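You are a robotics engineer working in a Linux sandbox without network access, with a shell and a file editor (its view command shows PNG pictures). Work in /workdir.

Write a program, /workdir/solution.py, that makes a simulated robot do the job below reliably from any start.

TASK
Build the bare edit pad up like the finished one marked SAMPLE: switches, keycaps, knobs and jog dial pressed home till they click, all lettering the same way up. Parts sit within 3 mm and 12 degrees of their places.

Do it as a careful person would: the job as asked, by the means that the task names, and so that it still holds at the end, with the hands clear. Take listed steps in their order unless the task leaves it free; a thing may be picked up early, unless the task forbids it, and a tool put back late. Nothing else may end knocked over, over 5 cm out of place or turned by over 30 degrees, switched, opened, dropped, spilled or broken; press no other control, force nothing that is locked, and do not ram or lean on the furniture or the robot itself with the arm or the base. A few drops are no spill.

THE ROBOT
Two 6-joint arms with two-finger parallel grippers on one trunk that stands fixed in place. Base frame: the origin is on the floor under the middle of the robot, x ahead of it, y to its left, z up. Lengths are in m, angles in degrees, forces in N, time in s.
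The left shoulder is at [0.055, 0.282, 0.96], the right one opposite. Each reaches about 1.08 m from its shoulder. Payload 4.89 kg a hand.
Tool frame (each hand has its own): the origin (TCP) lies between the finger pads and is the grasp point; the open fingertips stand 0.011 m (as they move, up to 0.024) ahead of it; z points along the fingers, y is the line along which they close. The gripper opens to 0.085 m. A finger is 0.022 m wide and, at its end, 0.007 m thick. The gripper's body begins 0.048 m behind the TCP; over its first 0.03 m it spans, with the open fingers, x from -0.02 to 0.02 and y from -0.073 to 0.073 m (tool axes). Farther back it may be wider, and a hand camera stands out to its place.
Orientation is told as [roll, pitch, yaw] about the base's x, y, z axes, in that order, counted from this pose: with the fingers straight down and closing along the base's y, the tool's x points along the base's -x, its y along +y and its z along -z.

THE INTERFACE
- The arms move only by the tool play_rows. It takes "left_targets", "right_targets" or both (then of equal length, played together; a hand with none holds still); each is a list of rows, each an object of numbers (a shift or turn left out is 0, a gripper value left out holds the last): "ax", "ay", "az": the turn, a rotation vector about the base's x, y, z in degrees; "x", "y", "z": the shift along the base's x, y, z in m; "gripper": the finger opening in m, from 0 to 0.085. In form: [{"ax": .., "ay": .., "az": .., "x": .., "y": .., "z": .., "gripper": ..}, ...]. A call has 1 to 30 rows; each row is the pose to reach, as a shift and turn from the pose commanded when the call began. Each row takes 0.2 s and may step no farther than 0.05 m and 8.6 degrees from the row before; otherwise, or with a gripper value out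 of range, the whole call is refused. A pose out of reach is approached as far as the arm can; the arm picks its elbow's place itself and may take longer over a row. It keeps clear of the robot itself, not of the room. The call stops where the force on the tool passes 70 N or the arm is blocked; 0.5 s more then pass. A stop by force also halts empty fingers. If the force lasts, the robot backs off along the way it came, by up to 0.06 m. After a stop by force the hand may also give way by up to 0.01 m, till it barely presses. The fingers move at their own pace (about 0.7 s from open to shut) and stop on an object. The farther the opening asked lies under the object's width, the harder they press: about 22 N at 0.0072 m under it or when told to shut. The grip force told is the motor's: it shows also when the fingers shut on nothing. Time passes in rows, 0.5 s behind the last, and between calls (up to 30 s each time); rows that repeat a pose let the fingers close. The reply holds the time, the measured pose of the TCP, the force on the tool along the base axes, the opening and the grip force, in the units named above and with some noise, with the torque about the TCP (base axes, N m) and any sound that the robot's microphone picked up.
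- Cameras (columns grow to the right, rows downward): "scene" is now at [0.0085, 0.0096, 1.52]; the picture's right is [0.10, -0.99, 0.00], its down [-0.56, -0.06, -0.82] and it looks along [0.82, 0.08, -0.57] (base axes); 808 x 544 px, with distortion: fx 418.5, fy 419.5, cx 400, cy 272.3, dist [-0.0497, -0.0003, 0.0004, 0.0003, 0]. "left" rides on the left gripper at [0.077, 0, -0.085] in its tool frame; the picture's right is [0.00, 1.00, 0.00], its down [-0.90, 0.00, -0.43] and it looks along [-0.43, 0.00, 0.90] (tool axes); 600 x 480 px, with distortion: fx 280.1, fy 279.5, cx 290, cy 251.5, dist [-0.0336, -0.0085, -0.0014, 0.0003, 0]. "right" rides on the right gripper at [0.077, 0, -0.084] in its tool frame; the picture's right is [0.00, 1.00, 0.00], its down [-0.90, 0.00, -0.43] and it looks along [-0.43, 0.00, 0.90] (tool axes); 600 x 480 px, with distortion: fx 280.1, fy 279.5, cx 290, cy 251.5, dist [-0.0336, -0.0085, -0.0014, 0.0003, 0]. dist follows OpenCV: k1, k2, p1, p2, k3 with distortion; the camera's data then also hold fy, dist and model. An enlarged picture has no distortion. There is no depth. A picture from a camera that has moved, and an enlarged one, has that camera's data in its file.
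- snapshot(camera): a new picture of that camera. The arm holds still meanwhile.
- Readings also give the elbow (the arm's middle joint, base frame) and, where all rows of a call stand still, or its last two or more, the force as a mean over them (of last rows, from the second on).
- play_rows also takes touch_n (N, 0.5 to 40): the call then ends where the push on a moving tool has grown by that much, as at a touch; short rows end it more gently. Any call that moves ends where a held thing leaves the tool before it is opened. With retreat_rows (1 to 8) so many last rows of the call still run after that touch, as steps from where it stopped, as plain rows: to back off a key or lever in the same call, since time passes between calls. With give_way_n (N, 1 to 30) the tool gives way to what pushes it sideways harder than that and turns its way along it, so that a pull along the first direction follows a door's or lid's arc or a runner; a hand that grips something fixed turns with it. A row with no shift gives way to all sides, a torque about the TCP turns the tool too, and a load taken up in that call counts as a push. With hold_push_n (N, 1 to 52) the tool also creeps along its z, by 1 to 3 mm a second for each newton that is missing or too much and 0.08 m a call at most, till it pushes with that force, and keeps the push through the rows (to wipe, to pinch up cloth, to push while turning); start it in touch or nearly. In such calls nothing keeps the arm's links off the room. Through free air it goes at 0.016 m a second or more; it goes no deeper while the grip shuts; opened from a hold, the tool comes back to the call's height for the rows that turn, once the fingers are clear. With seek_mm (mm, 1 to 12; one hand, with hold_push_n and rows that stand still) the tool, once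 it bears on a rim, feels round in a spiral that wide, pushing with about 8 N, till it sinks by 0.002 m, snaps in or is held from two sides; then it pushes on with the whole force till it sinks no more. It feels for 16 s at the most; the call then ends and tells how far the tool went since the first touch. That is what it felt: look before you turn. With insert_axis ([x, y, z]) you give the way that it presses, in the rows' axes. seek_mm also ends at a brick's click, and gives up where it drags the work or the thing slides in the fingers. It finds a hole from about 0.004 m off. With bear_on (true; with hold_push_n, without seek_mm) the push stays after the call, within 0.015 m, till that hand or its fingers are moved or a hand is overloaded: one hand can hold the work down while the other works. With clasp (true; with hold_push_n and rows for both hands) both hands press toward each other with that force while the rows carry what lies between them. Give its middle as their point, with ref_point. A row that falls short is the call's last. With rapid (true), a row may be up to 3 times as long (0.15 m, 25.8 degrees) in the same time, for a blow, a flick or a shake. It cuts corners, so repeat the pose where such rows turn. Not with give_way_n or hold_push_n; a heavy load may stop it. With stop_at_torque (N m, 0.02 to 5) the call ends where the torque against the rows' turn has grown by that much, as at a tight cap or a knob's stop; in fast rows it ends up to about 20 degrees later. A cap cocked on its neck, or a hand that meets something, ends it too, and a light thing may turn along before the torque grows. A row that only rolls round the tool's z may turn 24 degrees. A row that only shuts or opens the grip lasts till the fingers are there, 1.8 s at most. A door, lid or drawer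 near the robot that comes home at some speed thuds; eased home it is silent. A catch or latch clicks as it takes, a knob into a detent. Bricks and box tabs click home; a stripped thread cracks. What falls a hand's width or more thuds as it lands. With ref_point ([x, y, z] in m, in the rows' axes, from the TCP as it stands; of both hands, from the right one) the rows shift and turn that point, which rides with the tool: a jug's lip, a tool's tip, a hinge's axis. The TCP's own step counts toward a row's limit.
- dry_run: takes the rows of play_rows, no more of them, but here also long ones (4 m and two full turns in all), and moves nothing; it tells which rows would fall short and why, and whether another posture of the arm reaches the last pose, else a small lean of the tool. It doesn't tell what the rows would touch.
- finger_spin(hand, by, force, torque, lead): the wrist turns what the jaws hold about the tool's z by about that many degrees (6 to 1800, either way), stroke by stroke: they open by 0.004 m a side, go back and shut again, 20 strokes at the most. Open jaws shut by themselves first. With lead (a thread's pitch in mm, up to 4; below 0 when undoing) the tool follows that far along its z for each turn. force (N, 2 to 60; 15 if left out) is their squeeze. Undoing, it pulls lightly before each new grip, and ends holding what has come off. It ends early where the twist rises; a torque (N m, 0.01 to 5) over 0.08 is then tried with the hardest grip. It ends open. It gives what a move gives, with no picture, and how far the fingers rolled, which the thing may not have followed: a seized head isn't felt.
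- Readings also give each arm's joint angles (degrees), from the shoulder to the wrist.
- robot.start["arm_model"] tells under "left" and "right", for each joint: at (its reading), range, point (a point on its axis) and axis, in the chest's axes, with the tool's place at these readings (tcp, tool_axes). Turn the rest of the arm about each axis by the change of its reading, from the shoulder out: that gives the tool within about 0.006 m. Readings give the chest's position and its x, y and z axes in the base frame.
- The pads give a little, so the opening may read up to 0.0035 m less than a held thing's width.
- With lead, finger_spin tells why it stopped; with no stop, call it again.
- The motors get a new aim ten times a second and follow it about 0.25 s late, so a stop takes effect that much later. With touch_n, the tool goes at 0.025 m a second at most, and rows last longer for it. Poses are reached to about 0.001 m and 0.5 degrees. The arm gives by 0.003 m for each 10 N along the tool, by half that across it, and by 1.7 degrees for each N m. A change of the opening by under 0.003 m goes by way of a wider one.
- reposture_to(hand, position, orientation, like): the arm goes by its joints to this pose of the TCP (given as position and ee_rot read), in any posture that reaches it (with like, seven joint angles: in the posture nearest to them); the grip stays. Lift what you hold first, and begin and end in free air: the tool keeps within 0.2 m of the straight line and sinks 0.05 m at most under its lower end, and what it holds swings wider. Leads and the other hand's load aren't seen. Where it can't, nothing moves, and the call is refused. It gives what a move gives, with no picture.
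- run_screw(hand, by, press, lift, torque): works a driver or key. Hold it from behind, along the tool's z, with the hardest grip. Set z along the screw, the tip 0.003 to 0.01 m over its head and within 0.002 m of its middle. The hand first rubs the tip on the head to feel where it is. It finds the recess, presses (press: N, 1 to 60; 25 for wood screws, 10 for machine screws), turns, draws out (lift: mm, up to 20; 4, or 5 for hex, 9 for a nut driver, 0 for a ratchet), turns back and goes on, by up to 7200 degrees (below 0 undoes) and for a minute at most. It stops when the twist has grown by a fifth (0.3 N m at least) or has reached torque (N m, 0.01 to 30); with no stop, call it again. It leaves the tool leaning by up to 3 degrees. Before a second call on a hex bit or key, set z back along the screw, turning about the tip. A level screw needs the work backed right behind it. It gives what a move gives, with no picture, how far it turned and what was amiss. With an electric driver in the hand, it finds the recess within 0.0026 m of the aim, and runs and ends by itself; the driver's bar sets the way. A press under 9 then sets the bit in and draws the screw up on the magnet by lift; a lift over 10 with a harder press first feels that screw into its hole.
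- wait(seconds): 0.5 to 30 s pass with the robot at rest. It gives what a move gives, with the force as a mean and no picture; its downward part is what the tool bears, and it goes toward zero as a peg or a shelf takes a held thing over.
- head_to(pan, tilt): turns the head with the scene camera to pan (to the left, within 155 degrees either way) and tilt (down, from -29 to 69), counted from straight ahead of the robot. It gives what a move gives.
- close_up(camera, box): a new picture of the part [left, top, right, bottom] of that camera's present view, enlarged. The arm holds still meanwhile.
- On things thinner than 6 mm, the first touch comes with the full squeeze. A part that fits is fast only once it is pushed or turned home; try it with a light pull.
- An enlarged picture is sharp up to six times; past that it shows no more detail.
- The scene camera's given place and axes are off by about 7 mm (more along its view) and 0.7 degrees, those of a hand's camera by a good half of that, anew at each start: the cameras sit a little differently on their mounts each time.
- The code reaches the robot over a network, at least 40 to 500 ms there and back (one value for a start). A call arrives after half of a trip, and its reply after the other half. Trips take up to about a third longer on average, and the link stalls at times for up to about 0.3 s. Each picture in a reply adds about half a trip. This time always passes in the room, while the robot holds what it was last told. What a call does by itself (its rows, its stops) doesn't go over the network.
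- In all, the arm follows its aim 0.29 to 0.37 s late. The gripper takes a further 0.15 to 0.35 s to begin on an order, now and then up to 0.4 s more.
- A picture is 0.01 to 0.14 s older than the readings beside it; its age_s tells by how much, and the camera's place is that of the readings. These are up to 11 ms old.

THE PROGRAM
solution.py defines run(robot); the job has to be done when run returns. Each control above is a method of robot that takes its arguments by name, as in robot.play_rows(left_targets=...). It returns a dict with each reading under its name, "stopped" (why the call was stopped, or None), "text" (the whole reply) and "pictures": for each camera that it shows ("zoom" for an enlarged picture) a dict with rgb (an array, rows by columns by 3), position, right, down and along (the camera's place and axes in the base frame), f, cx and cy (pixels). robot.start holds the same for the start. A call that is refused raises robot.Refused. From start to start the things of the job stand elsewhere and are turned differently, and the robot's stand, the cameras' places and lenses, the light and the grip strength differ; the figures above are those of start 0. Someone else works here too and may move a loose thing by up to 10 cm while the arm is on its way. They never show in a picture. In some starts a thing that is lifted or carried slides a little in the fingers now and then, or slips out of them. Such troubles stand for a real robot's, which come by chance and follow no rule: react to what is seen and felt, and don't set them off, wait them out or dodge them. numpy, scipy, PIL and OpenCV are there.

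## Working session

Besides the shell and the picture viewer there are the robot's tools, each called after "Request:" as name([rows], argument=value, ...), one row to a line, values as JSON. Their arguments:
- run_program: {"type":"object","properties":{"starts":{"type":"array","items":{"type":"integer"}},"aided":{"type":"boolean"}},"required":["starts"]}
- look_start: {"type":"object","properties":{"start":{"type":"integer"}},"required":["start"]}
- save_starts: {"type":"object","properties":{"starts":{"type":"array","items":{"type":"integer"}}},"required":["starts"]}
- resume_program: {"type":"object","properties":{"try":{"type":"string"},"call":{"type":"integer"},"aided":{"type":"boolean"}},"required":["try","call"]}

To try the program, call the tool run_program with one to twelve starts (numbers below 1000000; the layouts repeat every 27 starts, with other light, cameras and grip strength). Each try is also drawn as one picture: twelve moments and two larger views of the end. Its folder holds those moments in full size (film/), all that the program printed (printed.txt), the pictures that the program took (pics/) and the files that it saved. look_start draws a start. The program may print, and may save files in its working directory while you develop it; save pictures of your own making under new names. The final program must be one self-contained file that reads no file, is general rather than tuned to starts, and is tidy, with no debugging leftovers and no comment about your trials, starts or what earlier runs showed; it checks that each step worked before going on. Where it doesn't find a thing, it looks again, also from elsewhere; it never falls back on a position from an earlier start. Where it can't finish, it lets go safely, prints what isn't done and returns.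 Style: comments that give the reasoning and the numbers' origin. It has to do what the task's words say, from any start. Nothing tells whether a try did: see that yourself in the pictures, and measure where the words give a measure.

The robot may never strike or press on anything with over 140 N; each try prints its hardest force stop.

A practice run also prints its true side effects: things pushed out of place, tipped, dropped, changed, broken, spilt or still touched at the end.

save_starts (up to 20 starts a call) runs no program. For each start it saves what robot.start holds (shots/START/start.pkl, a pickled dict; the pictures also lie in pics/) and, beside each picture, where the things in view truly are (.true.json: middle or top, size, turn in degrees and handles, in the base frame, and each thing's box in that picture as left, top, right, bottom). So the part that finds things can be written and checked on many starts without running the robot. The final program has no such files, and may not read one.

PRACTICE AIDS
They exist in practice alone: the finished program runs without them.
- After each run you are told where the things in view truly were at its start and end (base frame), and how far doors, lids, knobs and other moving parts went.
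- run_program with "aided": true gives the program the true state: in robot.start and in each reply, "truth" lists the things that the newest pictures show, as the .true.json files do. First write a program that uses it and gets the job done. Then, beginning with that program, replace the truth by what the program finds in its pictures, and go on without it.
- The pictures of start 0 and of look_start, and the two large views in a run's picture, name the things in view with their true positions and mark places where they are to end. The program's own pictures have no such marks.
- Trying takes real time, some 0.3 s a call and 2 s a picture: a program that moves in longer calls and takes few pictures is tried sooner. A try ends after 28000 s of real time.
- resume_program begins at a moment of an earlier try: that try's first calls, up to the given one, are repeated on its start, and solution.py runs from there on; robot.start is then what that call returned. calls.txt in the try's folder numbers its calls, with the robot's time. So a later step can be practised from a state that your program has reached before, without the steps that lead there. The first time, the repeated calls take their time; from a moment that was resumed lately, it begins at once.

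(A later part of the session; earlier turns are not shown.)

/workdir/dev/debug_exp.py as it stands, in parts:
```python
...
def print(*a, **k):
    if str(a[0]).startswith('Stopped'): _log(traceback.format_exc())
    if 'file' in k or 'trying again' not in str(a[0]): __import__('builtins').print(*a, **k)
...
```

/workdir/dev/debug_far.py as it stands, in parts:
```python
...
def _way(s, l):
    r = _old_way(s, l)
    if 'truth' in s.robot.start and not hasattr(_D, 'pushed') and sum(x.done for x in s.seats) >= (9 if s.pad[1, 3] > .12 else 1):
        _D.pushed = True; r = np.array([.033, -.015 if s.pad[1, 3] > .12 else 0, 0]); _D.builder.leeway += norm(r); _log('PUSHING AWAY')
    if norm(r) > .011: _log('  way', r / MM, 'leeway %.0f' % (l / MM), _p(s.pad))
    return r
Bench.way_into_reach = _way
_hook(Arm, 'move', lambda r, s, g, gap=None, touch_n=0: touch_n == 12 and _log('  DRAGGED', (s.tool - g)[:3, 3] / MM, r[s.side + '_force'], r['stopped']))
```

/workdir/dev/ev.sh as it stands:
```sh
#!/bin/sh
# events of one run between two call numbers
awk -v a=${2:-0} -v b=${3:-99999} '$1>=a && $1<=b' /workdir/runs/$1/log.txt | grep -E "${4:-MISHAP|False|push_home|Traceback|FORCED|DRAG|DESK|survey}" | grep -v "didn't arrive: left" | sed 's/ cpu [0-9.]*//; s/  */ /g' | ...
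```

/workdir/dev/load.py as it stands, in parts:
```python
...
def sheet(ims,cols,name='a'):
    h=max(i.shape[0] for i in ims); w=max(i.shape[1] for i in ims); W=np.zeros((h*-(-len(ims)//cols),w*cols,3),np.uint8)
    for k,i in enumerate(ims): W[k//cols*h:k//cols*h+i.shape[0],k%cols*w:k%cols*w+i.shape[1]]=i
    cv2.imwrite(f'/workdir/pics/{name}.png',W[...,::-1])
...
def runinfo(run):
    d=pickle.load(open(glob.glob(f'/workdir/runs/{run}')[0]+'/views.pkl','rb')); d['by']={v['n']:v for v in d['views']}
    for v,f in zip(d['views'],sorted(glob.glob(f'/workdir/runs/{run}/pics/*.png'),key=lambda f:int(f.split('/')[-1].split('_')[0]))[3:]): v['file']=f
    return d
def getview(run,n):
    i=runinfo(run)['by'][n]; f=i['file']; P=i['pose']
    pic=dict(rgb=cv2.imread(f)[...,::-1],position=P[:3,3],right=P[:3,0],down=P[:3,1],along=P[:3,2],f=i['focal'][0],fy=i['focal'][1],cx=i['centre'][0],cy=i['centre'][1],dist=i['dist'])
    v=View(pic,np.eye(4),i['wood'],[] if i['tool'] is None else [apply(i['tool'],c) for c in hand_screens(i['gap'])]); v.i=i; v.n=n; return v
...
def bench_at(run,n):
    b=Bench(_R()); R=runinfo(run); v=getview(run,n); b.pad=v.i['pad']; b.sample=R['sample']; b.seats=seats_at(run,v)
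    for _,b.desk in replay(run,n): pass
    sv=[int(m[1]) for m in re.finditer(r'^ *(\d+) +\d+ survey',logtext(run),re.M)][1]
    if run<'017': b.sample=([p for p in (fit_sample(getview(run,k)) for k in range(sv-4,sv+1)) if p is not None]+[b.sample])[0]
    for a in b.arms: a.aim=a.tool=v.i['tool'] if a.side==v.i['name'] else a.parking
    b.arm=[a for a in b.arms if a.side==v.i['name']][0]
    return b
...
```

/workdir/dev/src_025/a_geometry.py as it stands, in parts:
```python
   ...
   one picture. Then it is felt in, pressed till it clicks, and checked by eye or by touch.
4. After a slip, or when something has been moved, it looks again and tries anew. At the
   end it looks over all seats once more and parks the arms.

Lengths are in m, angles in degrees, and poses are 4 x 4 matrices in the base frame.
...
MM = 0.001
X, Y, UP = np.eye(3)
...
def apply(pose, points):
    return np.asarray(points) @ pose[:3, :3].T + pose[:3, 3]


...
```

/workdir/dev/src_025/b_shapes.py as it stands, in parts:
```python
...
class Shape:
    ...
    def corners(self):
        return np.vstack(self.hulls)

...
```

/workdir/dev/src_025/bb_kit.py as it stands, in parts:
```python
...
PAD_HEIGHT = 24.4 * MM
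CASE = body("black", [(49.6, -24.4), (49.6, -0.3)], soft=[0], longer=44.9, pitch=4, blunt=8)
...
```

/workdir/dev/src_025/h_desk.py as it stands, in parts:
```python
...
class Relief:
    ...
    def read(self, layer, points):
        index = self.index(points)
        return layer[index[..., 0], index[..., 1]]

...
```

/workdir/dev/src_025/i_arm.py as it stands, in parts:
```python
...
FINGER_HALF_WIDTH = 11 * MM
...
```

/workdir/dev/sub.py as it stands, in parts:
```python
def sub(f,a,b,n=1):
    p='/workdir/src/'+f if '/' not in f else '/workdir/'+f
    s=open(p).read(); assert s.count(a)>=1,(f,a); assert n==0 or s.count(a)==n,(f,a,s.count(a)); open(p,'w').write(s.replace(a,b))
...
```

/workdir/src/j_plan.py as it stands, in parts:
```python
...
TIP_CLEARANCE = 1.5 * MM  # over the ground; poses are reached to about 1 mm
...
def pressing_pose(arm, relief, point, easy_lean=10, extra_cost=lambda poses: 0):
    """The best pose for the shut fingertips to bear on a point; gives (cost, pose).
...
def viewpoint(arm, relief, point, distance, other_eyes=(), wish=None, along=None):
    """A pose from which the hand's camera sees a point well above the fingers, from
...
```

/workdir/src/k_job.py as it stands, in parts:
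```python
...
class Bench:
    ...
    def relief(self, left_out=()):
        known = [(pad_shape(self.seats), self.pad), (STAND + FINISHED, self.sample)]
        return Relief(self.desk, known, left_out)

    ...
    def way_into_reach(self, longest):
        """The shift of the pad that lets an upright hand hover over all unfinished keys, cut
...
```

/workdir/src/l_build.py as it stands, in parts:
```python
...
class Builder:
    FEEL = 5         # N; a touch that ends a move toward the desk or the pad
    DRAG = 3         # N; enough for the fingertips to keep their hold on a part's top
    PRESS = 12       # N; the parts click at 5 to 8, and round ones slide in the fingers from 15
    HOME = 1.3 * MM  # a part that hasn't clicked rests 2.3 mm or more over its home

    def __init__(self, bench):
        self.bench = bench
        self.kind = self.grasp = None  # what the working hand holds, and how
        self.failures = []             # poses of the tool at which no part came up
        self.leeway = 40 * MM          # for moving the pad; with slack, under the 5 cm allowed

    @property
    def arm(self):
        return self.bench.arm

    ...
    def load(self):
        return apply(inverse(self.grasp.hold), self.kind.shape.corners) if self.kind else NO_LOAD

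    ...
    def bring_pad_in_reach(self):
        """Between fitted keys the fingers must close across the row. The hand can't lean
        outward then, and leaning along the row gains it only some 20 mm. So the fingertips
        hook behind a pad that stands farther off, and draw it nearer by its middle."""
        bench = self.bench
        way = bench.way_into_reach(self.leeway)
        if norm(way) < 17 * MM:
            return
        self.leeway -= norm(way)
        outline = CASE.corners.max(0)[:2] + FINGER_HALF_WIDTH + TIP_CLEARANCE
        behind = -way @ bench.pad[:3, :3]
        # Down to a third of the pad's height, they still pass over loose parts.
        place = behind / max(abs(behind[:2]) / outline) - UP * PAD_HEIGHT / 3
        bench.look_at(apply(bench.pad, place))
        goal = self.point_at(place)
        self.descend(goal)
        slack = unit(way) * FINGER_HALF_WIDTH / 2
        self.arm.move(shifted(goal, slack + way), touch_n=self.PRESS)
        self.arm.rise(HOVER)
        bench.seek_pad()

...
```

Request:
run_program(starts=[122,134], aided=true)

```text
start 122: the program ran to its end; ended at 194 s after 140 calls; force stops 0; side effects: none; picture: runs/029_start122/film.png
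truly, at the start (base frame, m): bare edit pad middle [0.895, 0.1, 0.798], turned -90.0 degrees; key switch middle [0.907, 0.266, 0.787], turned -107.0 degrees; rec keycap middle [0.831, -0.055, 0.786], turned -97.0 degrees; key switch middle [0.787, 0.297, 0.787], turned -65.0 degrees; play keycap middle [0.786, -0.223, 0.786], turned 95.0 degrees; key switch middle [0.774, 0.387, 0.787], turned 32.0 degrees; stop keycap middle [0.833, -0.185, 0.786], turned 114.0 degrees; key switch middle [0.943, 0.226, 0.787], turned 28.0 degrees; loop keycap middle [0.806, 0.078, 0.786], turned 142.0 degrees; key switch middle [0.807, 0.183, 0.787], turned -145.0 degrees; undo keycap middle [0.773, -0.007, 0.786], turned -173.0 degrees; key switch middle [0.875, 0.431, 0.787], turned -101.0 degrees; mark keycap middle [0.991, -0.01, 0.786], turned -133.0 degrees; key switch middle [0.767, 0.189, 0.787], turned 106.0 degrees; solo keycap middle [0.786, -0.103, 0.786], turned -63.0 degrees; key switch middle [0.981, 0.37, 0.787], turned -49.0 degrees
truly, at the end (base frame, m): bare edit pad middle [0.903, 0.105, 0.798], turned -93.0 degrees; key switch middle [0.907, 0.266, 0.787], turned -107.0 degrees; rec keycap middle [0.831, -0.055, 0.786], turned -97.0 degrees; key switch middle [0.787, 0.297, 0.787], turned -65.0 degrees; play keycap middle [0.786, -0.223, 0.786], turned 95.0 degrees; key switch middle [0.774, 0.387, 0.787], turned 32.0 degrees; stop keycap middle [0.833, -0.185, 0.786], turned 114.0 degrees; key switch middle [0.943, 0.226, 0.787], turned 28.0 degrees; loop keycap middle [0.806, 0.078, 0.786], turned 142.0 degrees; key switch middle [0.807, 0.183, 0.787], turned -145.0 degrees; undo keycap middle [0.773, -0.007, 0.786], turned -173.0 degrees; key switch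 middle [0.875, 0.431, 0.787], turned -101.0 degrees; mark keycap middle [0.991, -0.01, 0.786], turned -133.0 degrees; key switch middle [0.767, 0.189, 0.787], turned 106.0 degrees; solo keycap middle [0.786, -0.103, 0.786], turned -63.0 degrees; key switch middle [0.981, 0.37, 0.787], turned -49.0 degrees
Not done: switch, switch, switch, switch, switch, switch, switch, switch, blue keycap, orange keycap, purple keycap, white keycap, red keycap, green keycap, black keycap, yellow keycap, knob, knob, jog dial

start 134: the program ran to its end; ended at 186 s after 137 calls; force stops 0; side effects: none; picture: runs/029_start134/film.png
truly, at the start (base frame, m): bare edit pad middle [0.895, 0.1, 0.798], turned -90.0 degrees; key switch middle [0.994, 0.171, 0.787], turned -119.0 degrees; rec keycap middle [0.896, -0.029, 0.786], turned -117.0 degrees; key switch middle [0.804, 0.203, 0.787], turned 34.0 degrees; play keycap middle [0.832, -0.046, 0.786], turned -69.0 degrees; key switch middle [0.802, 0.163, 0.787], turned 151.0 degrees; stop keycap middle [0.798, 0.03, 0.786], turned 67.0 degrees; key switch middle [0.982, 0.061, 0.787], turned -171.0 degrees; loop keycap middle [0.805, 0.08, 0.786], turned -128.0 degrees; key switch middle [0.784, 0.493, 0.787], turned -44.0 degrees; undo keycap middle [0.83, -0.182, 0.786], turned 168.0 degrees; key switch middle [0.784, 0.407, 0.787], turned 50.0 degrees; mark keycap middle [0.825, -0.278, 0.786], turned 134.0 degrees; key switch middle [0.869, 0.471, 0.787], turned 109.0 degrees; solo keycap middle [0.811, -0.091, 0.786], turned -168.0 degrees; key switch middle [0.896, 0.408, 0.787], turned 93.0 degrees
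truly, at the end (base frame, m): bare edit pad middle [0.897, 0.1, 0.798], turned -93.0 degrees; key switch middle [0.994, 0.171, 0.787], turned -119.0 degrees; rec keycap middle [0.896, -0.029, 0.786], turned -117.0 degrees; key switch middle [0.804, 0.203, 0.787], turned 34.0 degrees; play keycap middle [0.832, -0.046, 0.786], turned -69.0 degrees; key switch middle [0.802, 0.163, 0.787], turned 151.0 degrees; stop keycap middle [0.798, 0.03, 0.786], turned 67.0 degrees; key switch middle [0.987, 0.061, 0.787], turned -178.0 degrees; loop keycap middle [0.805, 0.08, 0.786], turned -128.0 degrees; key switch middle [0.784, 0.493, 0.787], turned -44.0 degrees; undo keycap middle [0.83, -0.182, 0.786], turned 168.0 degrees; key switch middle [0.784, 0.407, 0.787], turned 50.0 degrees; mark keycap middle [0.825, -0.278, 0.786], turned 134.0 degrees; key switch middle [0.869, 0.471, 0.787], turned 109.0 degrees; solo keycap middle [0.811, -0.091, 0.786], turned -168.0 degrees; key switch middle [0.896, 0.408, 0.787], turned 93.0 degrees
Not done: switch, switch, switch, switch, switch, switch, switch, switch, blue keycap, orange keycap, purple keycap, white keycap, red keycap, green keycap, black keycap, yellow keycap, knob, knob, jog dial
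```

```bash
cd /workdir && for s in 122 134; do echo == $s; dev/ev.sh 029_start$s 0 99999 "MISHAP|Traceback|STEP" 150; done
```

```text
== 122
 62 88 STEP [0.5 0.1 1.7] [-0.9, 0.5, 3.7] None slant 0
 63 89 STEP [-1.5 0. 1.8] [-8.9, 0.4, 5.8] None slant 0
 64 90 STEP [-1.1 -0.4 2. ] [-8.0, 0.7, 5.1] None slant 0
 65 92 STEP [-1.3 -0.3 1.8] [-9.2, 0.0, 6.4] None slant 0
 66 93 STEP [-1.7 -0.4 1.8] [-7.4, 1.0, 5.2] None slant 0
 67 94 STEP [-1.4 -0.4 2. ] [-8.0, 0.2, 4.9] None slant 0
 68 96 STEP [-0.8 -0.7 1.8] [-7.8, 0.1, 4.9] None slant 0
 69 97 STEP [-1.7 -0.5 1.9] [-9.2, 0.1, 5.7] None slant 0
 77 104 STEP pad [927.3 98.2 804.4] yaw -88.5 tilt 0.0
 87 120 STEP [-0. 0.8 0.7] [0.0, -0.1, 0.4] None slant 25
 88 122 STEP [1.5 0.4 1.5] [6.5, -0.4, 1.8] None slant 25
 89 123 STEP [2.5 0.7 2.7] [7.5, -0.8, 3.5] None slant 25
 90 124 STEP [2.2 0.4 3.6] [7.2, -0.3, 3.1] None slant 25
 91 126 STEP [3.3 0.4 4.2] [8.5, -2.5, 4.8] None slant 25
 92 127 STEP [ 1.7 -0.1 3.8] [5.7, -1.5, 4.1] None slant 25
 93 128 STEP [ 2. -0.5 3.5] [7.1, -1.3, 4.2] None slant 25
 94 130 STEP [ 1.3 -0.2 4. ] [4.0, -1.9, 2.9] None slant 25
 102 138 STEP pad [898.6 102.1 804.4] yaw -91.6 tilt 0.0
 112 154 STEP all [-1.3 -0.5 1.8] [-7.4, 1.6, 5.9] None slant 0
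 120 161 STEP pad [932. 98.8 804.4] yaw -93.4 tilt 0.0
 130 179 STEP all [1.4 0.1 4.2] [7.8, -2.2, 4.9] None slant 25
 138 188 STEP pad [903.7 105.2 804.4] yaw -93.0 tilt 0.0
== 134
 62 87 STEP [-1.6 0.2 1.4] [-7.1, 2.1, 2.6] None slant 0
 63 88 STEP [-1.5 0.7 2.1] [-7.6, 1.6, 6.1] None slant 0
 64 89 STEP [-2.7 0.8 2. ] [-9.3, 0.9, 6.7] None slant 0
 65 91 STEP [-3. 0.5 2. ] [-8.8, 0.5, 6.3] None slant 0
 66 92 STEP [-3.1 0.8 2. ] [-9.6, 0.4, 8.2] None slant 0
 67 93 STEP [-2.8 0.7 2.2] [-8.8, 0.3, 6.9] None slant 0
 68 94 STEP [-2.7 0.7 2. ] [-8.5, 0.6, 6.9] None slant 0
 69 96 STEP [-2.7 0.3 2.3] [-10.5, 1.1, 6.9] None slant 0
 77 103 STEP pad [926.9 98.6 804. ] yaw -88.5 tilt 0.0
 85 117 STEP [0.7 0.1 0. ] [3.8, -0.2, 1.5] None slant 25
 86 119 STEP [ 1.2 -0.3 1.1] [3.4, -1.2, 2.6] None slant 25
 87 120 STEP [ 1.8 -0.1 1.6] [6.9, -0.7, 4.9] None slant 25
 88 121 STEP [1.9 0.2 2.2] [6.7, -0.1, 4.0] None slant 25
 89 122 STEP [1.6 0.2 2.2] [6.5, -1.1, 4.0] None slant 25
 90 124 STEP [ 1.9 -0.3 2.2] [7.9, -0.6, 5.6] None slant 25
 91 125 STEP [ 2. -0.7 2.4] [8.5, -1.2, 4.4] None slant 25
 92 126 STEP [ 2.6 -1.1 2.4] [8.6, -1.5, 4.9] None slant 25
 100 134 STEP pad [896.4 100.9 804. ] yaw -90.4 tilt 0.0
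 110 148 STEP all [-2.7 -0.4 2.4] [-11.1, 2.2, 9.1] None slant 0
 118 154 STEP pad [926.7 96.9 804. ] yaw -90.7 tilt 0.0
 127 170 STEP all [ 1.8 -1.2 4.5] [7.7, -1.0, 2.8] None slant 25
 135 179 STEP pad [897.5 101.3 804. ] yaw -93.1 tilt 0.0
```

```bash
cd /workdir && cat > /tmp/e.py <<'EOF'
exec(open('/workdir/dev/sub.py').read())
sub('l_build.py', '''    HOME = 1.3 * MM ''', '''    BLOCKED = 30     # N; the pad slides on the desk at about 10, so something is in its way
    HOME = 1.3 * MM ''')
sub('l_build.py', 'slack + way), touch_n=self.PRESS)', 'slack + way), touch_n=self.BLOCKED)')
sub('a_geometry.py', '''4. After a slip, or when something has been moved, it looks again and tries anew. At the
   end it looks over all seats once more and parks the arms.
''', '''4. After a slip, or when something has been moved, it looks again and tries anew; a pad that
   stands too far off is drawn nearer. At the end it looks over all seats and parks the arms.
''')
EOF
python /tmp/e.py; sed -i 's/touch_n == 12/touch_n == 30/; s/if norm(r) > .011/if norm(r) > .016/' dev/debug_far.py; dev/build.sh && python dev/lint.py; awk 'length>100' src/*.py; dev/build.sh dev/debug_far.py
```

```text
2312 solution.py
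once: ['run', '__add__']
once: []
once attr: []
imports: []
triple blanks [] trailing ws 0 ' pad is built up.")\n'
2424 solution.py
```

Request:
run_program(starts=[122,145,127,134,123], aided=true)

```text
start 122: the program ran to its end; ended at 1215 s after 874 calls; force stops 0; side effects: none; picture: runs/030_start122/film.png
truly, at the start (base frame, m): bare edit pad middle [0.895, 0.1, 0.798], turned -90.0 degrees; key switch middle [0.907, 0.266, 0.787], turned -107.0 degrees; rec keycap middle [0.831, -0.055, 0.786], turned -97.0 degrees; key switch middle [0.787, 0.297, 0.787], turned -65.0 degrees; play keycap middle [0.786, -0.223, 0.786], turned 95.0 degrees; key switch middle [0.774, 0.387, 0.787], turned 32.0 degrees; stop keycap middle [0.833, -0.185, 0.786], turned 114.0 degrees; key switch middle [0.943, 0.226, 0.787], turned 28.0 degrees; loop keycap middle [0.806, 0.078, 0.786], turned 142.0 degrees; key switch middle [0.807, 0.183, 0.787], turned -145.0 degrees; undo keycap middle [0.773, -0.007, 0.786], turned -173.0 degrees; key switch middle [0.875, 0.431, 0.787], turned -101.0 degrees; mark keycap middle [0.991, -0.01, 0.786], turned -133.0 degrees; key switch middle [0.767, 0.189, 0.787], turned 106.0 degrees; solo keycap middle [0.786, -0.103, 0.786], turned -63.0 degrees; key switch middle [0.981, 0.37, 0.787], turned -49.0 degrees
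truly, at the end (base frame, m): bare edit pad middle [0.893, 0.105, 0.798], turned -90.0 degrees; key switch middle [0.873, 0.179, 0.807], turned -90.0 degrees; rec keycap middle [0.873, 0.179, 0.817], turned -91.0 degrees; key switch middle [0.873, 0.133, 0.807], turned 0.0 degrees; play keycap middle [0.873, 0.156, 0.817], turned -90.0 degrees; key switch middle [0.913, 0.133, 0.807], turned 90.0 degrees; stop keycap middle [0.873, 0.133, 0.817], turned -90.0 degrees; key switch middle [0.913, 0.156, 0.807], turned 0.0 degrees; loop keycap middle [0.873, 0.11, 0.817], turned -90.0 degrees; key switch middle [0.913, 0.179, 0.807], turned 180.0 degrees; undo keycap middle [0.913, 0.179, 0.817], turned -91.0 degrees; key switch middle [0.913, 0.11, 0.807], turned 0.0 degrees; mark keycap middle [0.913, 0.156, 0.817], turned -90.0 degrees; key switch middle [0.873, 0.11, 0.807], turned 180.0 degrees; solo keycap middle [0.913, 0.133, 0.817], turned -90.0 degrees; key switch middle [0.873, 0.156, 0.807], turned -1.0 degrees
The pad is built up.

start 145: the program ran to its end; ended at 2176 s after 1684 calls; force stops 0; side effects: none; picture: runs/030_start145/film.png
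truly, at the start (base frame, m): bare edit pad middle [0.895, 0.15, 0.798], turned -90.0 degrees; key switch middle [0.947, 0.379, 0.787], turned -162.0 degrees; rec keycap middle [0.796, 0.168, 0.786], turned -174.0 degrees; key switch middle [0.824, 0.265, 0.787], turned -41.0 degrees; play keycap middle [0.831, 0.007, 0.786], turned 130.0 degrees; key switch middle [0.892, 0.555, 0.787], turned -7.0 degrees; stop keycap middle [0.875, -0.13, 0.786], turned -87.0 degrees; key switch middle [0.779, 0.049, 0.787], turned 12.0 degrees; loop keycap middle [0.997, 0.254, 0.786], turned -118.0 degrees; key switch middle [0.804, 0.49, 0.787], turned 141.0 degrees; undo keycap middle [0.984, -0.246, 0.786], turned 163.0 degrees; key switch middle [0.78, 0.223, 0.787], turned 83.0 degrees; mark keycap middle [0.926, -0.272, 0.786], turned 5.0 degrees; key switch middle [0.99, 0.167, 0.787], turned 120.0 degrees; solo keycap middle [0.817, -0.037, 0.786], turned -31.0 degrees; key switch middle [0.811, 0.129, 0.787], turned -106.0 degrees
truly, at the end (base frame, m): bare edit pad middle [0.927, 0.142, 0.798], turned -95.0 degrees; rec keycap middle [0.914, 0.217, 0.817], turned -96.0 degrees; key switch middle [0.907, 0.148, 0.807], turned -6.0 degrees; play keycap middle [0.912, 0.194, 0.817], turned -96.0 degrees; stop keycap middle [0.91, 0.171, 0.817], turned -96.0 degrees; key switch middle [0.947, 0.145, 0.807], turned 84.0 degrees; loop keycap middle [0.907, 0.148, 0.817], turned -96.0 degrees; undo keycap middle [0.954, 0.213, 0.817], turned -96.0 degrees; mark keycap middle [0.926, -0.272, 0.786], turned 5.0 degrees; key switch middle [0.952, 0.191, 0.807], turned 174.0 degrees; solo keycap middle [0.949, 0.168, 0.817], turned -96.0 degrees; save keycap middle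 [0.986, 0.069, 0.786], turned 61.0 degrees; small pad knob middle [0.949, 0.065, 0.814], turned 70.0 degrees; small pad knob middle [0.952, 0.103, 0.814], turned -3.0 degrees; jog dial middle [0.905, 0.088, 0.814], turned -131.0 degrees; a two piano key middle [0.636, -0.567, 0.67], turned to -0.0 degrees (shut 0.0, open 3.0)
truly, parts that move: a two piano key turns from 0 (shut) to 3 (open) degrees: -0 at the start, -0 to -0 on the way, -0 at the end
Not done: orange keycap, white keycap

start 127: the program ran to its end; ended at 1591 s after 1010 calls; force stops 0; side effects: none; picture: runs/030_start127/film.png
truly, at the start (base frame, m): bare edit pad middle [0.862, 0.0, 0.798], turned 56.0 degrees; key switch middle [0.87, 0.355, 0.787], turned -24.0 degrees; rec keycap middle [0.865, -0.172, 0.786], turned -77.0 degrees; key switch middle [0.948, 0.382, 0.787], turned 4.0 degrees; play keycap middle [0.827, -0.382, 0.786], turned 85.0 degrees; key switch middle [0.847, 0.309, 0.787], turned -133.0 degrees; stop keycap middle [0.824, -0.177, 0.786], turned -139.0 degrees; key switch middle [0.995, 0.043, 0.787], turned -149.0 degrees; loop keycap middle [0.799, -0.138, 0.786], turned -80.0 degrees; key switch middle [0.799, 0.309, 0.787], turned 100.0 degrees; undo keycap middle [0.86, -0.294, 0.786], turned -92.0 degrees; key switch middle [0.921, 0.201, 0.787], turned 95.0 degrees; mark keycap middle [0.822, -0.291, 0.786], turned -19.0 degrees; key switch middle [0.991, -0.056, 0.787], turned 112.0 degrees; solo keycap middle [0.782, -0.207, 0.786], turned 91.0 degrees; key switch middle [0.777, 0.179, 0.787], turned 172.0 degrees
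truly, at the end (base frame, m): bare edit pad middle [0.88, -0.009, 0.798], turned 59.0 degrees; key switch middle [0.86, -0.003, 0.807], turned 59.0 degrees; rec keycap middle [0.859, -0.083, 0.817], turned 59.0 degrees; key switch middle [0.894, -0.024, 0.807], turned -120.0 degrees; play keycap middle [0.871, -0.063, 0.817], turned 59.0 degrees; key switch middle [0.848, -0.023, 0.807], turned -121.0 degrees; stop keycap middle [0.883, -0.043, 0.817], turned 59.0 degrees; key switch middle [0.883, -0.043, 0.807], turned 59.0 degrees; loop keycap middle [0.894, -0.024, 0.817], turned 59.0 degrees; key switch middle [0.859, -0.083, 0.807], turned 59.0 degrees; undo keycap middle [0.825, -0.062, 0.817], turned 59.0 degrees; key switch middle [0.836, -0.043, 0.807], turned 149.0 degrees; mark keycap middle [0.836, -0.043, 0.817], turned 59.0 degrees; key switch middle [0.825, -0.062, 0.807], turned 60.0 degrees; solo keycap middle [0.848, -0.023, 0.817], turned 59.0 degrees; key switch middle [0.871, -0.063, 0.807], turned 149.0 degrees
The pad is built up.

start 134: the program ran to its end; ended at 1346 s after 1041 calls; force stops 2, the hardest at 70 N; side effects: none; picture: runs/030_start134/film.png
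truly, at the start (base frame, m): bare edit pad middle [0.895, 0.1, 0.798], turned -90.0 degrees; key switch middle [0.994, 0.171, 0.787], turned -119.0 degrees; rec keycap middle [0.896, -0.029, 0.786], turned -117.0 degrees; key switch middle [0.804, 0.203, 0.787], turned 34.0 degrees; play keycap middle [0.832, -0.046, 0.786], turned -69.0 degrees; key switch middle [0.802, 0.163, 0.787], turned 151.0 degrees; stop keycap middle [0.798, 0.03, 0.786], turned 67.0 degrees; key switch middle [0.982, 0.061, 0.787], turned -171.0 degrees; loop keycap middle [0.805, 0.08, 0.786], turned -128.0 degrees; key switch middle [0.784, 0.493, 0.787], turned -44.0 degrees; undo keycap middle [0.83, -0.182, 0.786], turned 168.0 degrees; key switch middle [0.784, 0.407, 0.787], turned 50.0 degrees; mark keycap middle [0.825, -0.278, 0.786], turned 134.0 degrees; key switch middle [0.869, 0.471, 0.787], turned 109.0 degrees; solo keycap middle [0.811, -0.091, 0.786], turned -168.0 degrees; key switch middle [0.896, 0.408, 0.787], turned 93.0 degrees
truly, at the end (base frame, m): bare edit pad middle [0.892, 0.103, 0.798], turned -94.0 degrees; rec keycap middle [0.877, 0.178, 0.817], turned -94.0 degrees; key switch middle [0.877, 0.178, 0.807], turned -4.0 degrees; play keycap middle [0.876, 0.156, 0.817], turned -94.0 degrees; key switch middle [0.917, 0.176, 0.807], turned 176.0 degrees; stop keycap middle [0.874, 0.133, 0.817], turned -94.0 degrees; key switch middle [0.914, 0.13, 0.807], turned 86.0 degrees; loop keycap middle [0.873, 0.11, 0.817], turned -94.0 degrees; key switch middle [0.873, 0.11, 0.807], turned -4.0 degrees; undo keycap middle [0.917, 0.176, 0.817], turned -94.0 degrees; mark keycap middle [0.916, 0.153, 0.817], turned -94.0 degrees; key switch middle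 [0.912, 0.107, 0.807], turned -95.0 degrees; solo keycap middle [0.914, 0.13, 0.817], turned -94.0 degrees; save keycap middle [0.912, 0.107, 0.817], turned -94.0 degrees; small pad knob middle [0.916, 0.028, 0.814], turned -21.0 degrees; small pad knob middle [0.919, 0.065, 0.814], turned 146.0 degrees
The pad is built up.

start 123: the program ran to its end; ended at 3792 s after 1896 calls; force stops 0; side effects: none; picture: runs/030_start123/film.png
truly, at the start (base frame, m): bare edit pad middle [0.895, 0.1, 0.798], turned -90.0 degrees; key switch middle [0.867, 0.455, 0.787], turned -5.0 degrees; rec keycap middle [0.996, 0.189, 0.786], turned -121.0 degrees; key switch middle [0.978, 0.084, 0.787], turned 134.0 degrees; play keycap middle [0.844, -0.127, 0.786], turned 177.0 degrees; key switch middle [0.836, -0.041, 0.787], turned 27.0 degrees; stop keycap middle [0.822, -0.252, 0.786], turned -48.0 degrees; key switch middle [0.916, 0.23, 0.787], turned 117.0 degrees; loop keycap middle [0.997, 0.14, 0.786], turned -35.0 degrees; key switch middle [0.878, 0.39, 0.787], turned 6.0 degrees; undo keycap middle [0.946, -0.308, 0.786], turned -127.0 degrees; key switch middle [0.974, 0.42, 0.787], turned -119.0 degrees; mark keycap middle [0.981, 0.008, 0.786], turned 63.0 degrees; key switch middle [0.81, 0.126, 0.787], turned 134.0 degrees; solo keycap middle [0.808, 0.044, 0.786], turned 117.0 degrees; key switch middle [0.965, 0.231, 0.787], turned 115.0 degrees
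truly, at the end (base frame, m): bare edit pad middle [0.895, 0.105, 0.798], turned -96.0 degrees; rec keycap middle [0.882, 0.181, 0.817], turned -96.0 degrees; key switch middle [1.076, 0.161, 0.789], turned -94.0 degrees; play keycap middle [0.88, 0.158, 0.817], turned -96.0 degrees; key switch middle [0.915, 0.109, 0.807], turned -6.0 degrees; stop keycap middle [0.878, 0.135, 0.817], turned -96.0 degrees; loop keycap middle [0.997, 0.14, 0.786], turned -35.0 degrees; undo keycap middle [0.922, 0.177, 0.817], turned -96.0 degrees; mark keycap middle [0.92, 0.154, 0.817], turned -96.0 degrees; solo keycap middle [0.917, 0.131, 0.817], turned -96.0 degrees; save keycap middle [0.915, 0.109, 0.817], turned -96.0 degrees; small pad knob middle [0.92, 0.067, 0.814], turned 55.0 degrees; small pad knob middle [0.916, 0.029, 0.814], turned 125.0 degrees; jog dial middle [0.872, 0.052, 0.814], turned 2.0 degrees; f two piano key middle [0.637, -0.567, 0.67], turned to -0.0 degrees (shut 0.0, open 3.0); e two piano key middle [0.638, -0.548, 0.67], turned to -0.0 degrees (shut 0.0, open 3.0)
truly, parts that move: f two piano key turns from 0 (shut) to 3 (open) degrees: -0 at the start, -0 to -0 on the way, -0 at the end; monitor volume knob turns from -140 (shut) to 140 (open) degrees: 20 at the start, 20 to 20 on the way, 20 at the end; tape play key slides from 0 (shut) to 3 (open) mm: -0 at the start, -0 to -0 on the way, -0 at the end; tape stop key slides from 0 (shut) to 3 (open) mm: -0 at the start, -0 to -0 on the way, -0 at the end; tape forward key slides from 0 (shut) to 3 (open) mm: -0 at the start, -0 to -0 on the way, -0 at the end; synth power switch turns from -14 (shut) to 14 (open) degrees: 14 at the start, 14 to 14 on the way, 14 at the end; e two piano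 key turns from 0 (shut) to 3 (open) degrees: -0 at the start, -0 to -0 on the way, -0 at the end; g two piano key turns from 0 (shut) to 3 (open) degrees: -0 at the start, -0 to -0 on the way, -0 at the end
Not done: switch, yellow keycap
```

```bash
cd /workdir && for s in 122 145 127 134 123; do echo == $s; dev/ev.sh 030_start$s 0 99999 "MISHAP|False|push_home|Traceback|DRAG| way |PUSH|moved \[ *-?[0-9][0-9]" 120; done
```

```text
== 122
 87 115 PUSHING AWAY
 87 115 way [33. 0. 0.] leeway 40 [895. 100. 803.8] yaw -90.0 tilt 0.0
 95 127 DRAGGED [-2.5 -0.7 2.6] [-9.1, -0.4, 6.0] None
 98 129 pad 98 True 0.82 moved [30.4 0.8 0. ] 0.41
 130 172 way [-37.7 13.4 0. ] leeway 40 [924.9 100.7 803.8] yaw -89.6 tilt 0.0
 139 190 DRAGGED [ 3.4 -0.2 3. ] [7.8, -0.6, 5.0] None
 142 192 pad 142 True 0.76 moved [-32.6 4.4 0. ] -1.00
 192 265 MISHAP it is no longer where it was
 514 701 push_home purple keycap True
 552 755 push_home white keycap True
 788 1100 home knob False 788 q 0.44 [ 0.6 -3.6 0. ] yaw -5.7 tilt 0.0
 807 1124 push_home knob True
== 145
 389 503 grasp blue keycap right DRAG [-48. 0. 0.] slant 20 lean 20 tip [-1.9 -9.2 14.8] stretch 0.783 roll -120 clash 3
 458 605 MISHAP it has slid in the fingers
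 509 670 PUSHING AWAY
 509 670 way [ 33. -15. 0.] leeway 40 [894.9 149.9 804.6] yaw -90.3 tilt 0.0
 517 684 DRAGGED [-0.9 1.3 1.8] [-9.6, 2.1, 8.8] None
 520 686 pad 520 True 0.71 moved [31.7 -8.4 0. ] -5.05
 532 704 MISHAP the hand can't get there
 533 706 way [-29.6 9.2 0. ] leeway 40 [926.3 141.1 804.6] yaw -95.9 tilt 0.0
 535 713 MISHAP the hand can't get there
 544 721 MISHAP the hand can't get there
 553 729 MISHAP the hand can't get there
 562 738 MISHAP the hand can't get there
 571 746 MISHAP the hand can't get there
 580 754 MISHAP the hand can't get there
 589 762 MISHAP the hand can't get there
 598 770 MISHAP the hand can't get there
 607 779 MISHAP the hand can't get there
 608 781 SEAT 9 orange keycap False
 742 1000 MISHAP the hand can't get there
 751 1010 MISHAP the hand can't get there
 760 1019 MISHAP the hand can't get there
 769 1031 MISHAP the hand can't get there
 778 1040 MISHAP the hand can't get there
 787 1048 MISHAP the hand can't get there
 796 1058 MISHAP the hand can't get there
 805 1068 MISHAP the hand can't get there
 814 1079 MISHAP the hand can't get there
 823 1087 MISHAP the hand can't get there
 824 1090 SEAT 11 white keycap False
 975 1292 grasp yellow keycap left DRAG [-41.6 24. 0. ] slant 20 lean 20 tip [-8. 4.8 14.8] stretch 0.787 roll -147 clas
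1082 1436 pad 1082 False 0.28 moved [0. 0. 0.] 0.00
1082 1436 pad 1082 False 0.28 moved [0. 0. 0.] 0.00
1102 1482 pad 1102 False 0.24 moved [0. 0. 0.] 0.00
1106 1499 push_home knob True
1197 1615 MISHAP the hand can't get there
1206 1625 MISHAP the hand can't get there
1215 1633 MISHAP the hand can't get there
1224 1642 MISHAP the hand can't get there
1233 1650 MISHAP the hand can't get there
1242 1659 MISHAP the hand can't get there
1251 1667 MISHAP the hand can't get there
1260 1676 MISHAP the hand can't get there
1269 1684 MISHAP the hand can't get there
1278 1692 MISHAP the hand can't get there
1279 1695 SEAT 9 orange keycap False
1313 1760 MISHAP the hand can't get there
1322 1768 MISHAP the hand can't get there
1331 1778 MISHAP the hand can't get there
1340 1787 MISHAP the hand can't get there
1349 1796 MISHAP the hand can't get there
1358 1806 MISHAP the hand can't get there
1367 1816 MISHAP the hand can't get there
1376 1825 MISHAP the hand can't get there
1385 1834 MISHAP the hand can't get there
1394 1844 MISHAP the hand can't get there
1395 1846 SEAT 11 white keycap False
1447 1902 MISHAP the hand can't get there
1457 1919 MISHAP the hand can't get there
1466 1927 MISHAP the hand can't get there
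1475 1935 MISHAP the hand can't get there
1484 1943 MISHAP the hand can't get there
1493 1951 MISHAP the hand can't get there
1502 1959 MISHAP the hand can't get there
1511 1967 MISHAP the hand can't get there
1520 1976 MISHAP the hand can't get there
1529 1984 MISHAP the hand can't get there
1530 1986 SEAT 9 orange keycap False
1564 2053 MISHAP the hand can't get there
1573 2062 MISHAP the hand can't get there
1582 2071 MISHAP the hand can't get there
1591 2080 MISHAP the hand can't get there
1600 2090 MISHAP the hand can't get there
1609 2098 MISHAP the hand can't get there
1618 2108 MISHAP the hand can't get there
1627 2117 MISHAP the hand can't get there
1636 2126 MISHAP the hand can't get there
1645 2135 MISHAP the hand can't get there
1646 2138 SEAT 11 white keycap False
== 127
 62 95 grasp switch right DRAG [-26. 15. 0.] slant 35 lean 35 tip [ 6.5 -4.9 20.5] stretch 0.791 roll 152 clash 0.0
 124 192 PUSHING AWAY
 124 192 way [33. 0. 0.] leeway 40 [861.8 0. 804.5] yaw 55.6 tilt 0.0
 131 207 DRAGGED [-2.2 1.9 2. ] [-7.0, 1.7, 4.3] None
 134 209 pad 134 True 0.76 moved [24.9 -9. 0. ] 0.48
 165 261 way [-28. -13.2 0. ] leeway 40 [886.9 -8.8 804.5] yaw 55.9 tilt 0.0
 173 280 DRAGGED [1.8 0.8 4. ] [7.8, -0.1, 5.0] None
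 176 282 pad 176 False 0.18 moved [0. 0. 0.] 0.00
 176 282 pad 176 False 0.18 moved [0. 0. 0.] 0.00
 259 420 MISHAP it is no longer where it was
 380 606 MISHAP the hand was stopped on its way down
 479 773 MISHAP the hand was stopped on its way down
 680 1077 grasp white keycap right DRAG [-41.6 24. 0. ] slant 40 lean 40 tip [-7.4 1.6 17.8] stretch 0.793 roll 139 clas
 996 1570 push_home black keycap True
== 134
 88 112 PUSHING AWAY
 88 112 way [33. 0. 0.] leeway 40 [894.8 99.9 804.2] yaw -90.3 tilt 0.0
 97 124 DRAGGED [-12.6 -2.5 0.8] [-0.4, -0.6, 0.0] stopped in row 1 (left hand): the force on the tool changed by as muc
 100 126 pad 100 True 0.88 moved [26.3 -1.9 0. ] -0.91
 128 163 MISHAP it has slipped
 131 167 way [-17.9 6.4 0. ] leeway 40 [920.7 97.7 804.2] yaw -91.4 tilt 0.0
 140 184 DRAGGED [ 2. -0.2 3.2] [6.2, -2.2, 1.5] None
 143 186 pad 143 True 0.81 moved [-14.3 2.7 0. ] -1.74
 167 222 way [-19.7 7.2 0. ] leeway 21 [907.2 99.4 804.2] yaw -93.3 tilt 0.0
 176 239 DRAGGED [ 2.3 -0.3 3.7] [9.0, -2.4, 4.8] None
 179 241 pad 179 True 0.79 moved [-15. 3.1 0. ] -1.13
 203 278 MISHAP the hand was stopped on its way down
 320 433 MISHAP the hand was stopped on its way down
 346 465 MISHAP the fingers didn't close on its sides
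 369 496 MISHAP the fingers didn't close on its sides
== 123
 84 139 PUSHING AWAY
 84 139 way [33. 0. 0.] leeway 40 [894.5 100.1 804. ] yaw -90.2 tilt 0.0
 94 158 DRAGGED [-2.5 -0.3 2.2] [-12.8, 1.0, 8.3] None
 97 160 pad 97 True 0.79 moved [32.8 -1.8 0. ] -2.31
 133 217 way [-37.7 13.5 0. ] leeway 40 [927.3 98.2 804. ] yaw -92.5 tilt 0.0
 143 240 DRAGGED [ 2.2 -0.8 3.9] [8.3, -3.1, 4.2] None
 146 242 pad 146 True 0.59 moved [-32.9 7.4 0. ] -3.23
 197 330 MISHAP the arm didn't arrive: stopped in row 9 (left hand): the held thing left the tool; the commanded pose is
 253 442 MISHAP the arm didn't arrive: stopped in row 8 (left hand): the held thing left the tool; the commanded pose is
 293 527 MISHAP the hand was stopped on its way down
 305 540 grasp switch left DRAG [-48. 0. 0.] slant 0 lean 129 tip [-6.3 6.3 0.6] stretch 0.773 roll -63 clash 0.0
 494 882 grasp switch left DRAG [-48. 0. 0.] slant 40 lean 129 tip [-14.2 -1.4 15.2] stretch 0.801 roll -7 clash 0.2
 528 969 MISHAP the hand was stopped on its way down
 545 1006 grasp switch left DRAG [-48. 0. 0.] slant 40 lean 126 tip [-14.2 -3.1 14.6] stretch 0.806 roll -22 clash 0.8
 603 1141 MISHAP the hand was stopped on its way down
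 626 1196 MISHAP the hand was stopped on its way down
 627 1197 SEAT 7 switch False
 692 1314 grasp orange keycap left DRAG [-15. 26. 0.] slant 35 lean 35 tip [-3.4 -7.4 17.1] stretch 0.783 roll 152 clash
 929 1727 MISHAP the arm didn't arrive: stopped in row 2 (right hand): the held thing left the tool; the commanded pose 
1183 2180 grasp switch left DRAG [-48. 0. 0.] slant 45 lean 130 tip [-14.9 -3. 14. ] stretch 0.796 roll -20 clash 0.0
1243 2326 MISHAP the hand was stopped on its way down
1265 2384 MISHAP the hand was stopped on its way down
1303 2475 grasp switch left DRAG [-48. 0. 0.] slant 45 lean 130 tip [-14.9 -2.9 14.1] stretch 0.796 roll -20 clash 0.0
1570 3086 SEAT 7 switch False
1861 3740 SEAT 7 switch False
```

```bash
cd /workdir && export OMP_NUM_THREADS=1; dev/ev.sh 030_start134 0 9999 "  ! " 150 | grep -v "snap\|click" | head -20; echo; dev/ev.sh 030_start134 296 400 "." 150 | grep -v "settle\|truth"; echo; dev/ev.sh 030_start123 240 630 "MISHAP|grasp|truth key|set down|SEAT|  ! " 150 | grep -v click
```

```text
 97 124 ! play_rows stopped in row 1 (left hand): the force on the tool changed by as much []
 129 164 ! play_rows stopped in row 1 (left hand): the held thing left the tool; the comman []
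 203 278 ! play_rows stopped in row 1 (left hand): the force on the tool changed by as much []
 206 283 ! play_rows stopped in row 1 (left hand): the force on the tool changed by as much []
 320 433 ! play_rows stopped in row 1 (left hand): the held thing left the tool; the comman []
 344 462 ! play_rows stopped in row 2 (left hand): the force on the tool passed its limit a []
 367 493 ! play_rows stopped in row 1 (left hand): the force on the tool passed its limit a []

 298 402 nothing switch [981.3 60.5 787.8]
 306 410 id switch [302, 306] [868.8 470. 787.2] -> switch q 0.88 [868.9 471.2 779.8] yaw 18.4 tilt 0.0
 306 410 grasp switch left cost 3.2 seat slant 6 lean 6 tip [-2. 0. 7.5] stretch 0.732 roll 5 clash 0.0
 316 425 picked switch gap 15.6
 319 431 pad 319 True 0.81 moved [ 0. -0.3 0. ] -0.13
 320 433 ! play_rows stopped in row 1 (left hand): the held thing left the tool; the comman []
 320 433 MISHAP the hand was stopped on its way down
 331 442 id switch [327, 331] [897.4 137. 805.2] -> switch q 0.90 [899.1 141. 803.9] yaw 64.0 tilt 0.0
 332 442 pad 332 True 0.75 moved [-0.2 0.6 0. ] 0.02
 332 442 grasp switch left cost 1.9 seat slant 3 lean 3 tip [0. 2. 7.] stretch 0.766 roll -17 clash 0.6
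 344 462 ! play_rows stopped in row 2 (left hand): the force on the tool passed its limit a []
 346 465 MISHAP the fingers didn't close on its sides
 355 474 id switch [351, 355] [896.1 133.5 805.2] -> switch q 0.90 [895.2 134.4 803.9] yaw 55.3 tilt 0.0
 356 474 pad 356 True 0.80 moved [-0.2 -0.1 0. ] 0.10
 356 474 grasp switch left cost 1.9 seat slant 3 lean 3 tip [-2. 0. 7.] stretch 0.777 roll 66 clash 0.8
 367 493 ! play_rows stopped in row 1 (left hand): the force on the tool passed its limit a []
 369 496 MISHAP the fingers didn't close on its sides
 378 503 id switch [374, 378] [890.7 132.9 814.2] -> switch q 0.91 [890.9 132.6 803.9] yaw 52.2 tilt 0.0
 379 503 pad 379 True 0.78 moved [ 0.1 -0.5 0. ] -0.14
 379 503 grasp switch left cost 1.9 seat slant 3 lean 3 tip [0. 2. 7.] stretch 0.762 roll -28 clash 0.0
 388 519 picked switch gap 15.5
 391 522 pad 391 True 0.83 moved [0.3 0.5 0. ] 0.08
 396 528 held switch 396 0.72 0.72 [0. 0. 0.] gap 15.5
 396 528 pad 396 True 0.89 moved [ 0.2 -0.3 0. ] 0.02
 398 532 ! play_rows stopped in row 9 (left hand): it sank and bears again, or is held from ['heard: snap']
 398 532 press switch True end [-0.2 -0.1 -0. ] : it sank and bears again, or is held from two 

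 240 418 truth key switch [931. 237. 788.] 150.0 0
 245 424 grasp switch left cost 4.1 seat slant 6 lean 6 tip [-0. -0. 7.5] stretch 0.759 roll -27 clash 0.0
 253 442 ! play_rows stopped in row 8 (left hand): the held thing left the tool; the comman []
 253 442 MISHAP the arm didn't arrive: stopped in row 8 (left hand): the held thing left the tool; the commanded pose is now the measured one
 259 450 truth key switch [1079. 162. 788.] -94.0 90
 280 499 grasp switch left cost 4.1 seat slant 6 lean 6 tip [-0. -0. 7.5] stretch 0.775 roll -42 clash 0.4
 292 524 truth key switch [915. 108. 841.] -6.0 4
 293 527 ! play_rows stopped in row 1 (left hand): the held thing left the tool; the comman []
 293 527 MISHAP the hand was stopped on its way down
 299 535 truth key switch [877. 112. 808.] 99.0 130
 305 540 grasp switch left DRAG [-48. 0. 0.] slant 0 lean 129 tip [-6.3 6.3 0.6] stretch 0.773 roll -63 clash 0.0
 313 562 ! play_rows stopped in row 5 (left hand): the force on the tool changed by as much []
 318 573 truth key switch [859. 118. 811.] 76.0 0
 324 578 grasp switch left cost 3.3 seat slant 6 lean 6 tip [-0. -2. 7.5] stretch 0.726 roll -3 clash 0.0
 340 610 ! play_rows stopped in row 9 (left hand): it sank and bears again, or is held from ['heard: snap']
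 344 614 SEAT 3 switch True
 347 620 truth key switch [915. 109. 807.] -6.0 0
 352 626 grasp switch left cost 0.3 seat slant 3 lean 3 tip [-0. -2. 7.] stretch 0.799 roll -38 clash 0.0
 362 647 truth key switch [883. 182. 841.] -96.0 1
 372 663 ! play_rows stopped in row 9 (left hand): it sank and bears again, or is held from ['heard: snap']
 376 667 SEAT 4 switch True
 380 678 truth key switch [882. 181. 807.] -96.0 0
 394 704 grasp switch left cost 6.9 DESK tilt 22 slant 20 lean 70 tip [ 2.5 -0. 8.8] stretch 0.677 roll -29 clash 0.6
 406 731 set down [907.3 429.9 789. ]
 409 735 truth key switch [907. 425. 788.] 90.0 0
 414 740 grasp switch left cost 0.0 seat slant 0 lean 0 tip [0. 0. 6.4] stretch 0.743 roll -10 clash 0.0
 424 762 truth key switch [880. 158. 842.] -6.0 1
 429 771 ! play_rows stopped in row 9 (left hand): it sank and bears again, or is held from ['heard: snap']
 433 776 SEAT 5 switch True
 436 781 truth key switch [880. 158. 807.] -6.0 0
 449 803 grasp switch left cost 0.1 seat slant 0 lean 0 tip [0. 2. 6.4] stretch 0.713 roll 88 clash 0.3
 460 829 truth key switch [877. 136. 842.] -6.0 1
 466 840 ! play_rows stopped in row 8 (left hand): it sank and bears again, or is held from ['heard: snap']
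 470 844 SEAT 6 switch True
 473 849 truth key switch [878. 135. 807.] -6.0 0
 494 882 grasp switch left DRAG [-48. 0. 0.] slant 40 lean 129 tip [-14.2 -1.4 15.2] stretch 0.801 roll -7 clash 0.2
 499 900 ! play_rows stopped in row 5 (left hand): the force on the tool changed by as much []
 521 949 grasp switch left cost 13.5 DESK tilt 90 slant 40 lean 130 tip [-0.8 0. 17.4] stretch 0.807 roll 1 clash 11.0
 528 969 ! play_rows stopped in row 1 (left hand): the force on the tool changed by as much []
 528 969 MISHAP the hand was stopped on its way down
 545 1006 grasp switch left DRAG [-48. 0. 0.] slant 40 lean 126 tip [-14.2 -3.1 14.6] stretch 0.806 roll -22 clash 0.8
 553 1029 ! play_rows stopped in row 5 (left hand): the force on the tool changed by as much []
 595 1125 grasp switch left cost 12.1 DESK tilt 90 slant 40 lean 130 tip [-0.8 0. 12.2] stretch 0.804 roll 3 clash 9.6
 603 1141 ! play_rows stopped in row 1 (left hand): the force on the tool changed by as much []
 603 1141 MISHAP the hand was stopped on its way down
 620 1178 grasp switch left cost 17.5 DESK tilt 90 slant 35 lean 125 tip [-0. 0. 2.7] stretch 0.806 roll 2 clash 18.4
 626 1196 ! play_rows stopped in row 1 (left hand): the force on the tool changed by as much []
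 626 1196 MISHAP the hand was stopped on its way down
 627 1197 SEAT 7 switch False
```

```bash
cd /workdir && export OMP_NUM_THREADS=1; cat > dev/thook.py <<'EOF'
exec(open('/workdir/dev/load.py').read())
run='030_start145'; b=bench_at(run,532); rel=b.relief(); print(b.arm.side)
way=b.way_into_reach(.04); outline = CASE.corners.max(0)[:2] + FINGER_HALF_WIDTH + TIP_CLEARANCE
behind = -way @ b.pad[:3, :3]; place = behind / max(abs(behind[:2]) / outline) - UP * PAD_HEIGHT / 3; p=apply(b.pad,place); print(way,p)
for a in b.arms: print(a.side, viewpoint(a,rel,p,.19)[0], pressing_pose(a,rel,p)[0])
EOF
python dev/thook.py
```

```text
right
[-0.03  0.01  0.  ] [0.99 0.12 0.8 ]
left 1.0096457950620725 4.2959147921908505
right 1.6689190449106137 inf
```

```bash
cd /workdir && export OMP_NUM_THREADS=1; dev/ev.sh 030_start134 332 369 "settle|truth" 150; python - <<'EOF'
exec(open('/workdir/dev/load.py').read())
ims=[]
for run,a,b in (('030_start134',326,390),('030_start123',486,550)):
  R=runinfo(run)
  for i in R['views']:
    if a<i['n']<=b and not np.any(i['dist']):
        v=getview(run,i['n']); im=cv2.resize(v.rgb,(315,252)); cv2.putText(im,str(i['n']),(2,14),0,.5,(0,255,255),1); ims.append(im)
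sheet(ims,6)
EOF
```

```text
 339 456 settle [-0.4 -0.6 -0.5] -> [ 0.2 0.5 -0.6] 3 rot [ 0. -0.1 0.2]
 343 460 settle [ 0.3 -0.5 2.4] -> [ 0.4 -0. 1.4] 3 rot [ 0.2 -0.8 0.2]
 350 469 truth key switch [895. 135. 812.] -34.0 0
 362 488 settle [ 0.9 0.5 -2.1] -> [-0.2 0.3 -0.2] 2 rot [-0. -0.2 0.2]
 366 492 settle [0.1 0.5 2.6] -> [ 0.4 -0.1 1.5] 3 rot [ 0. -0.9 0.2]
```

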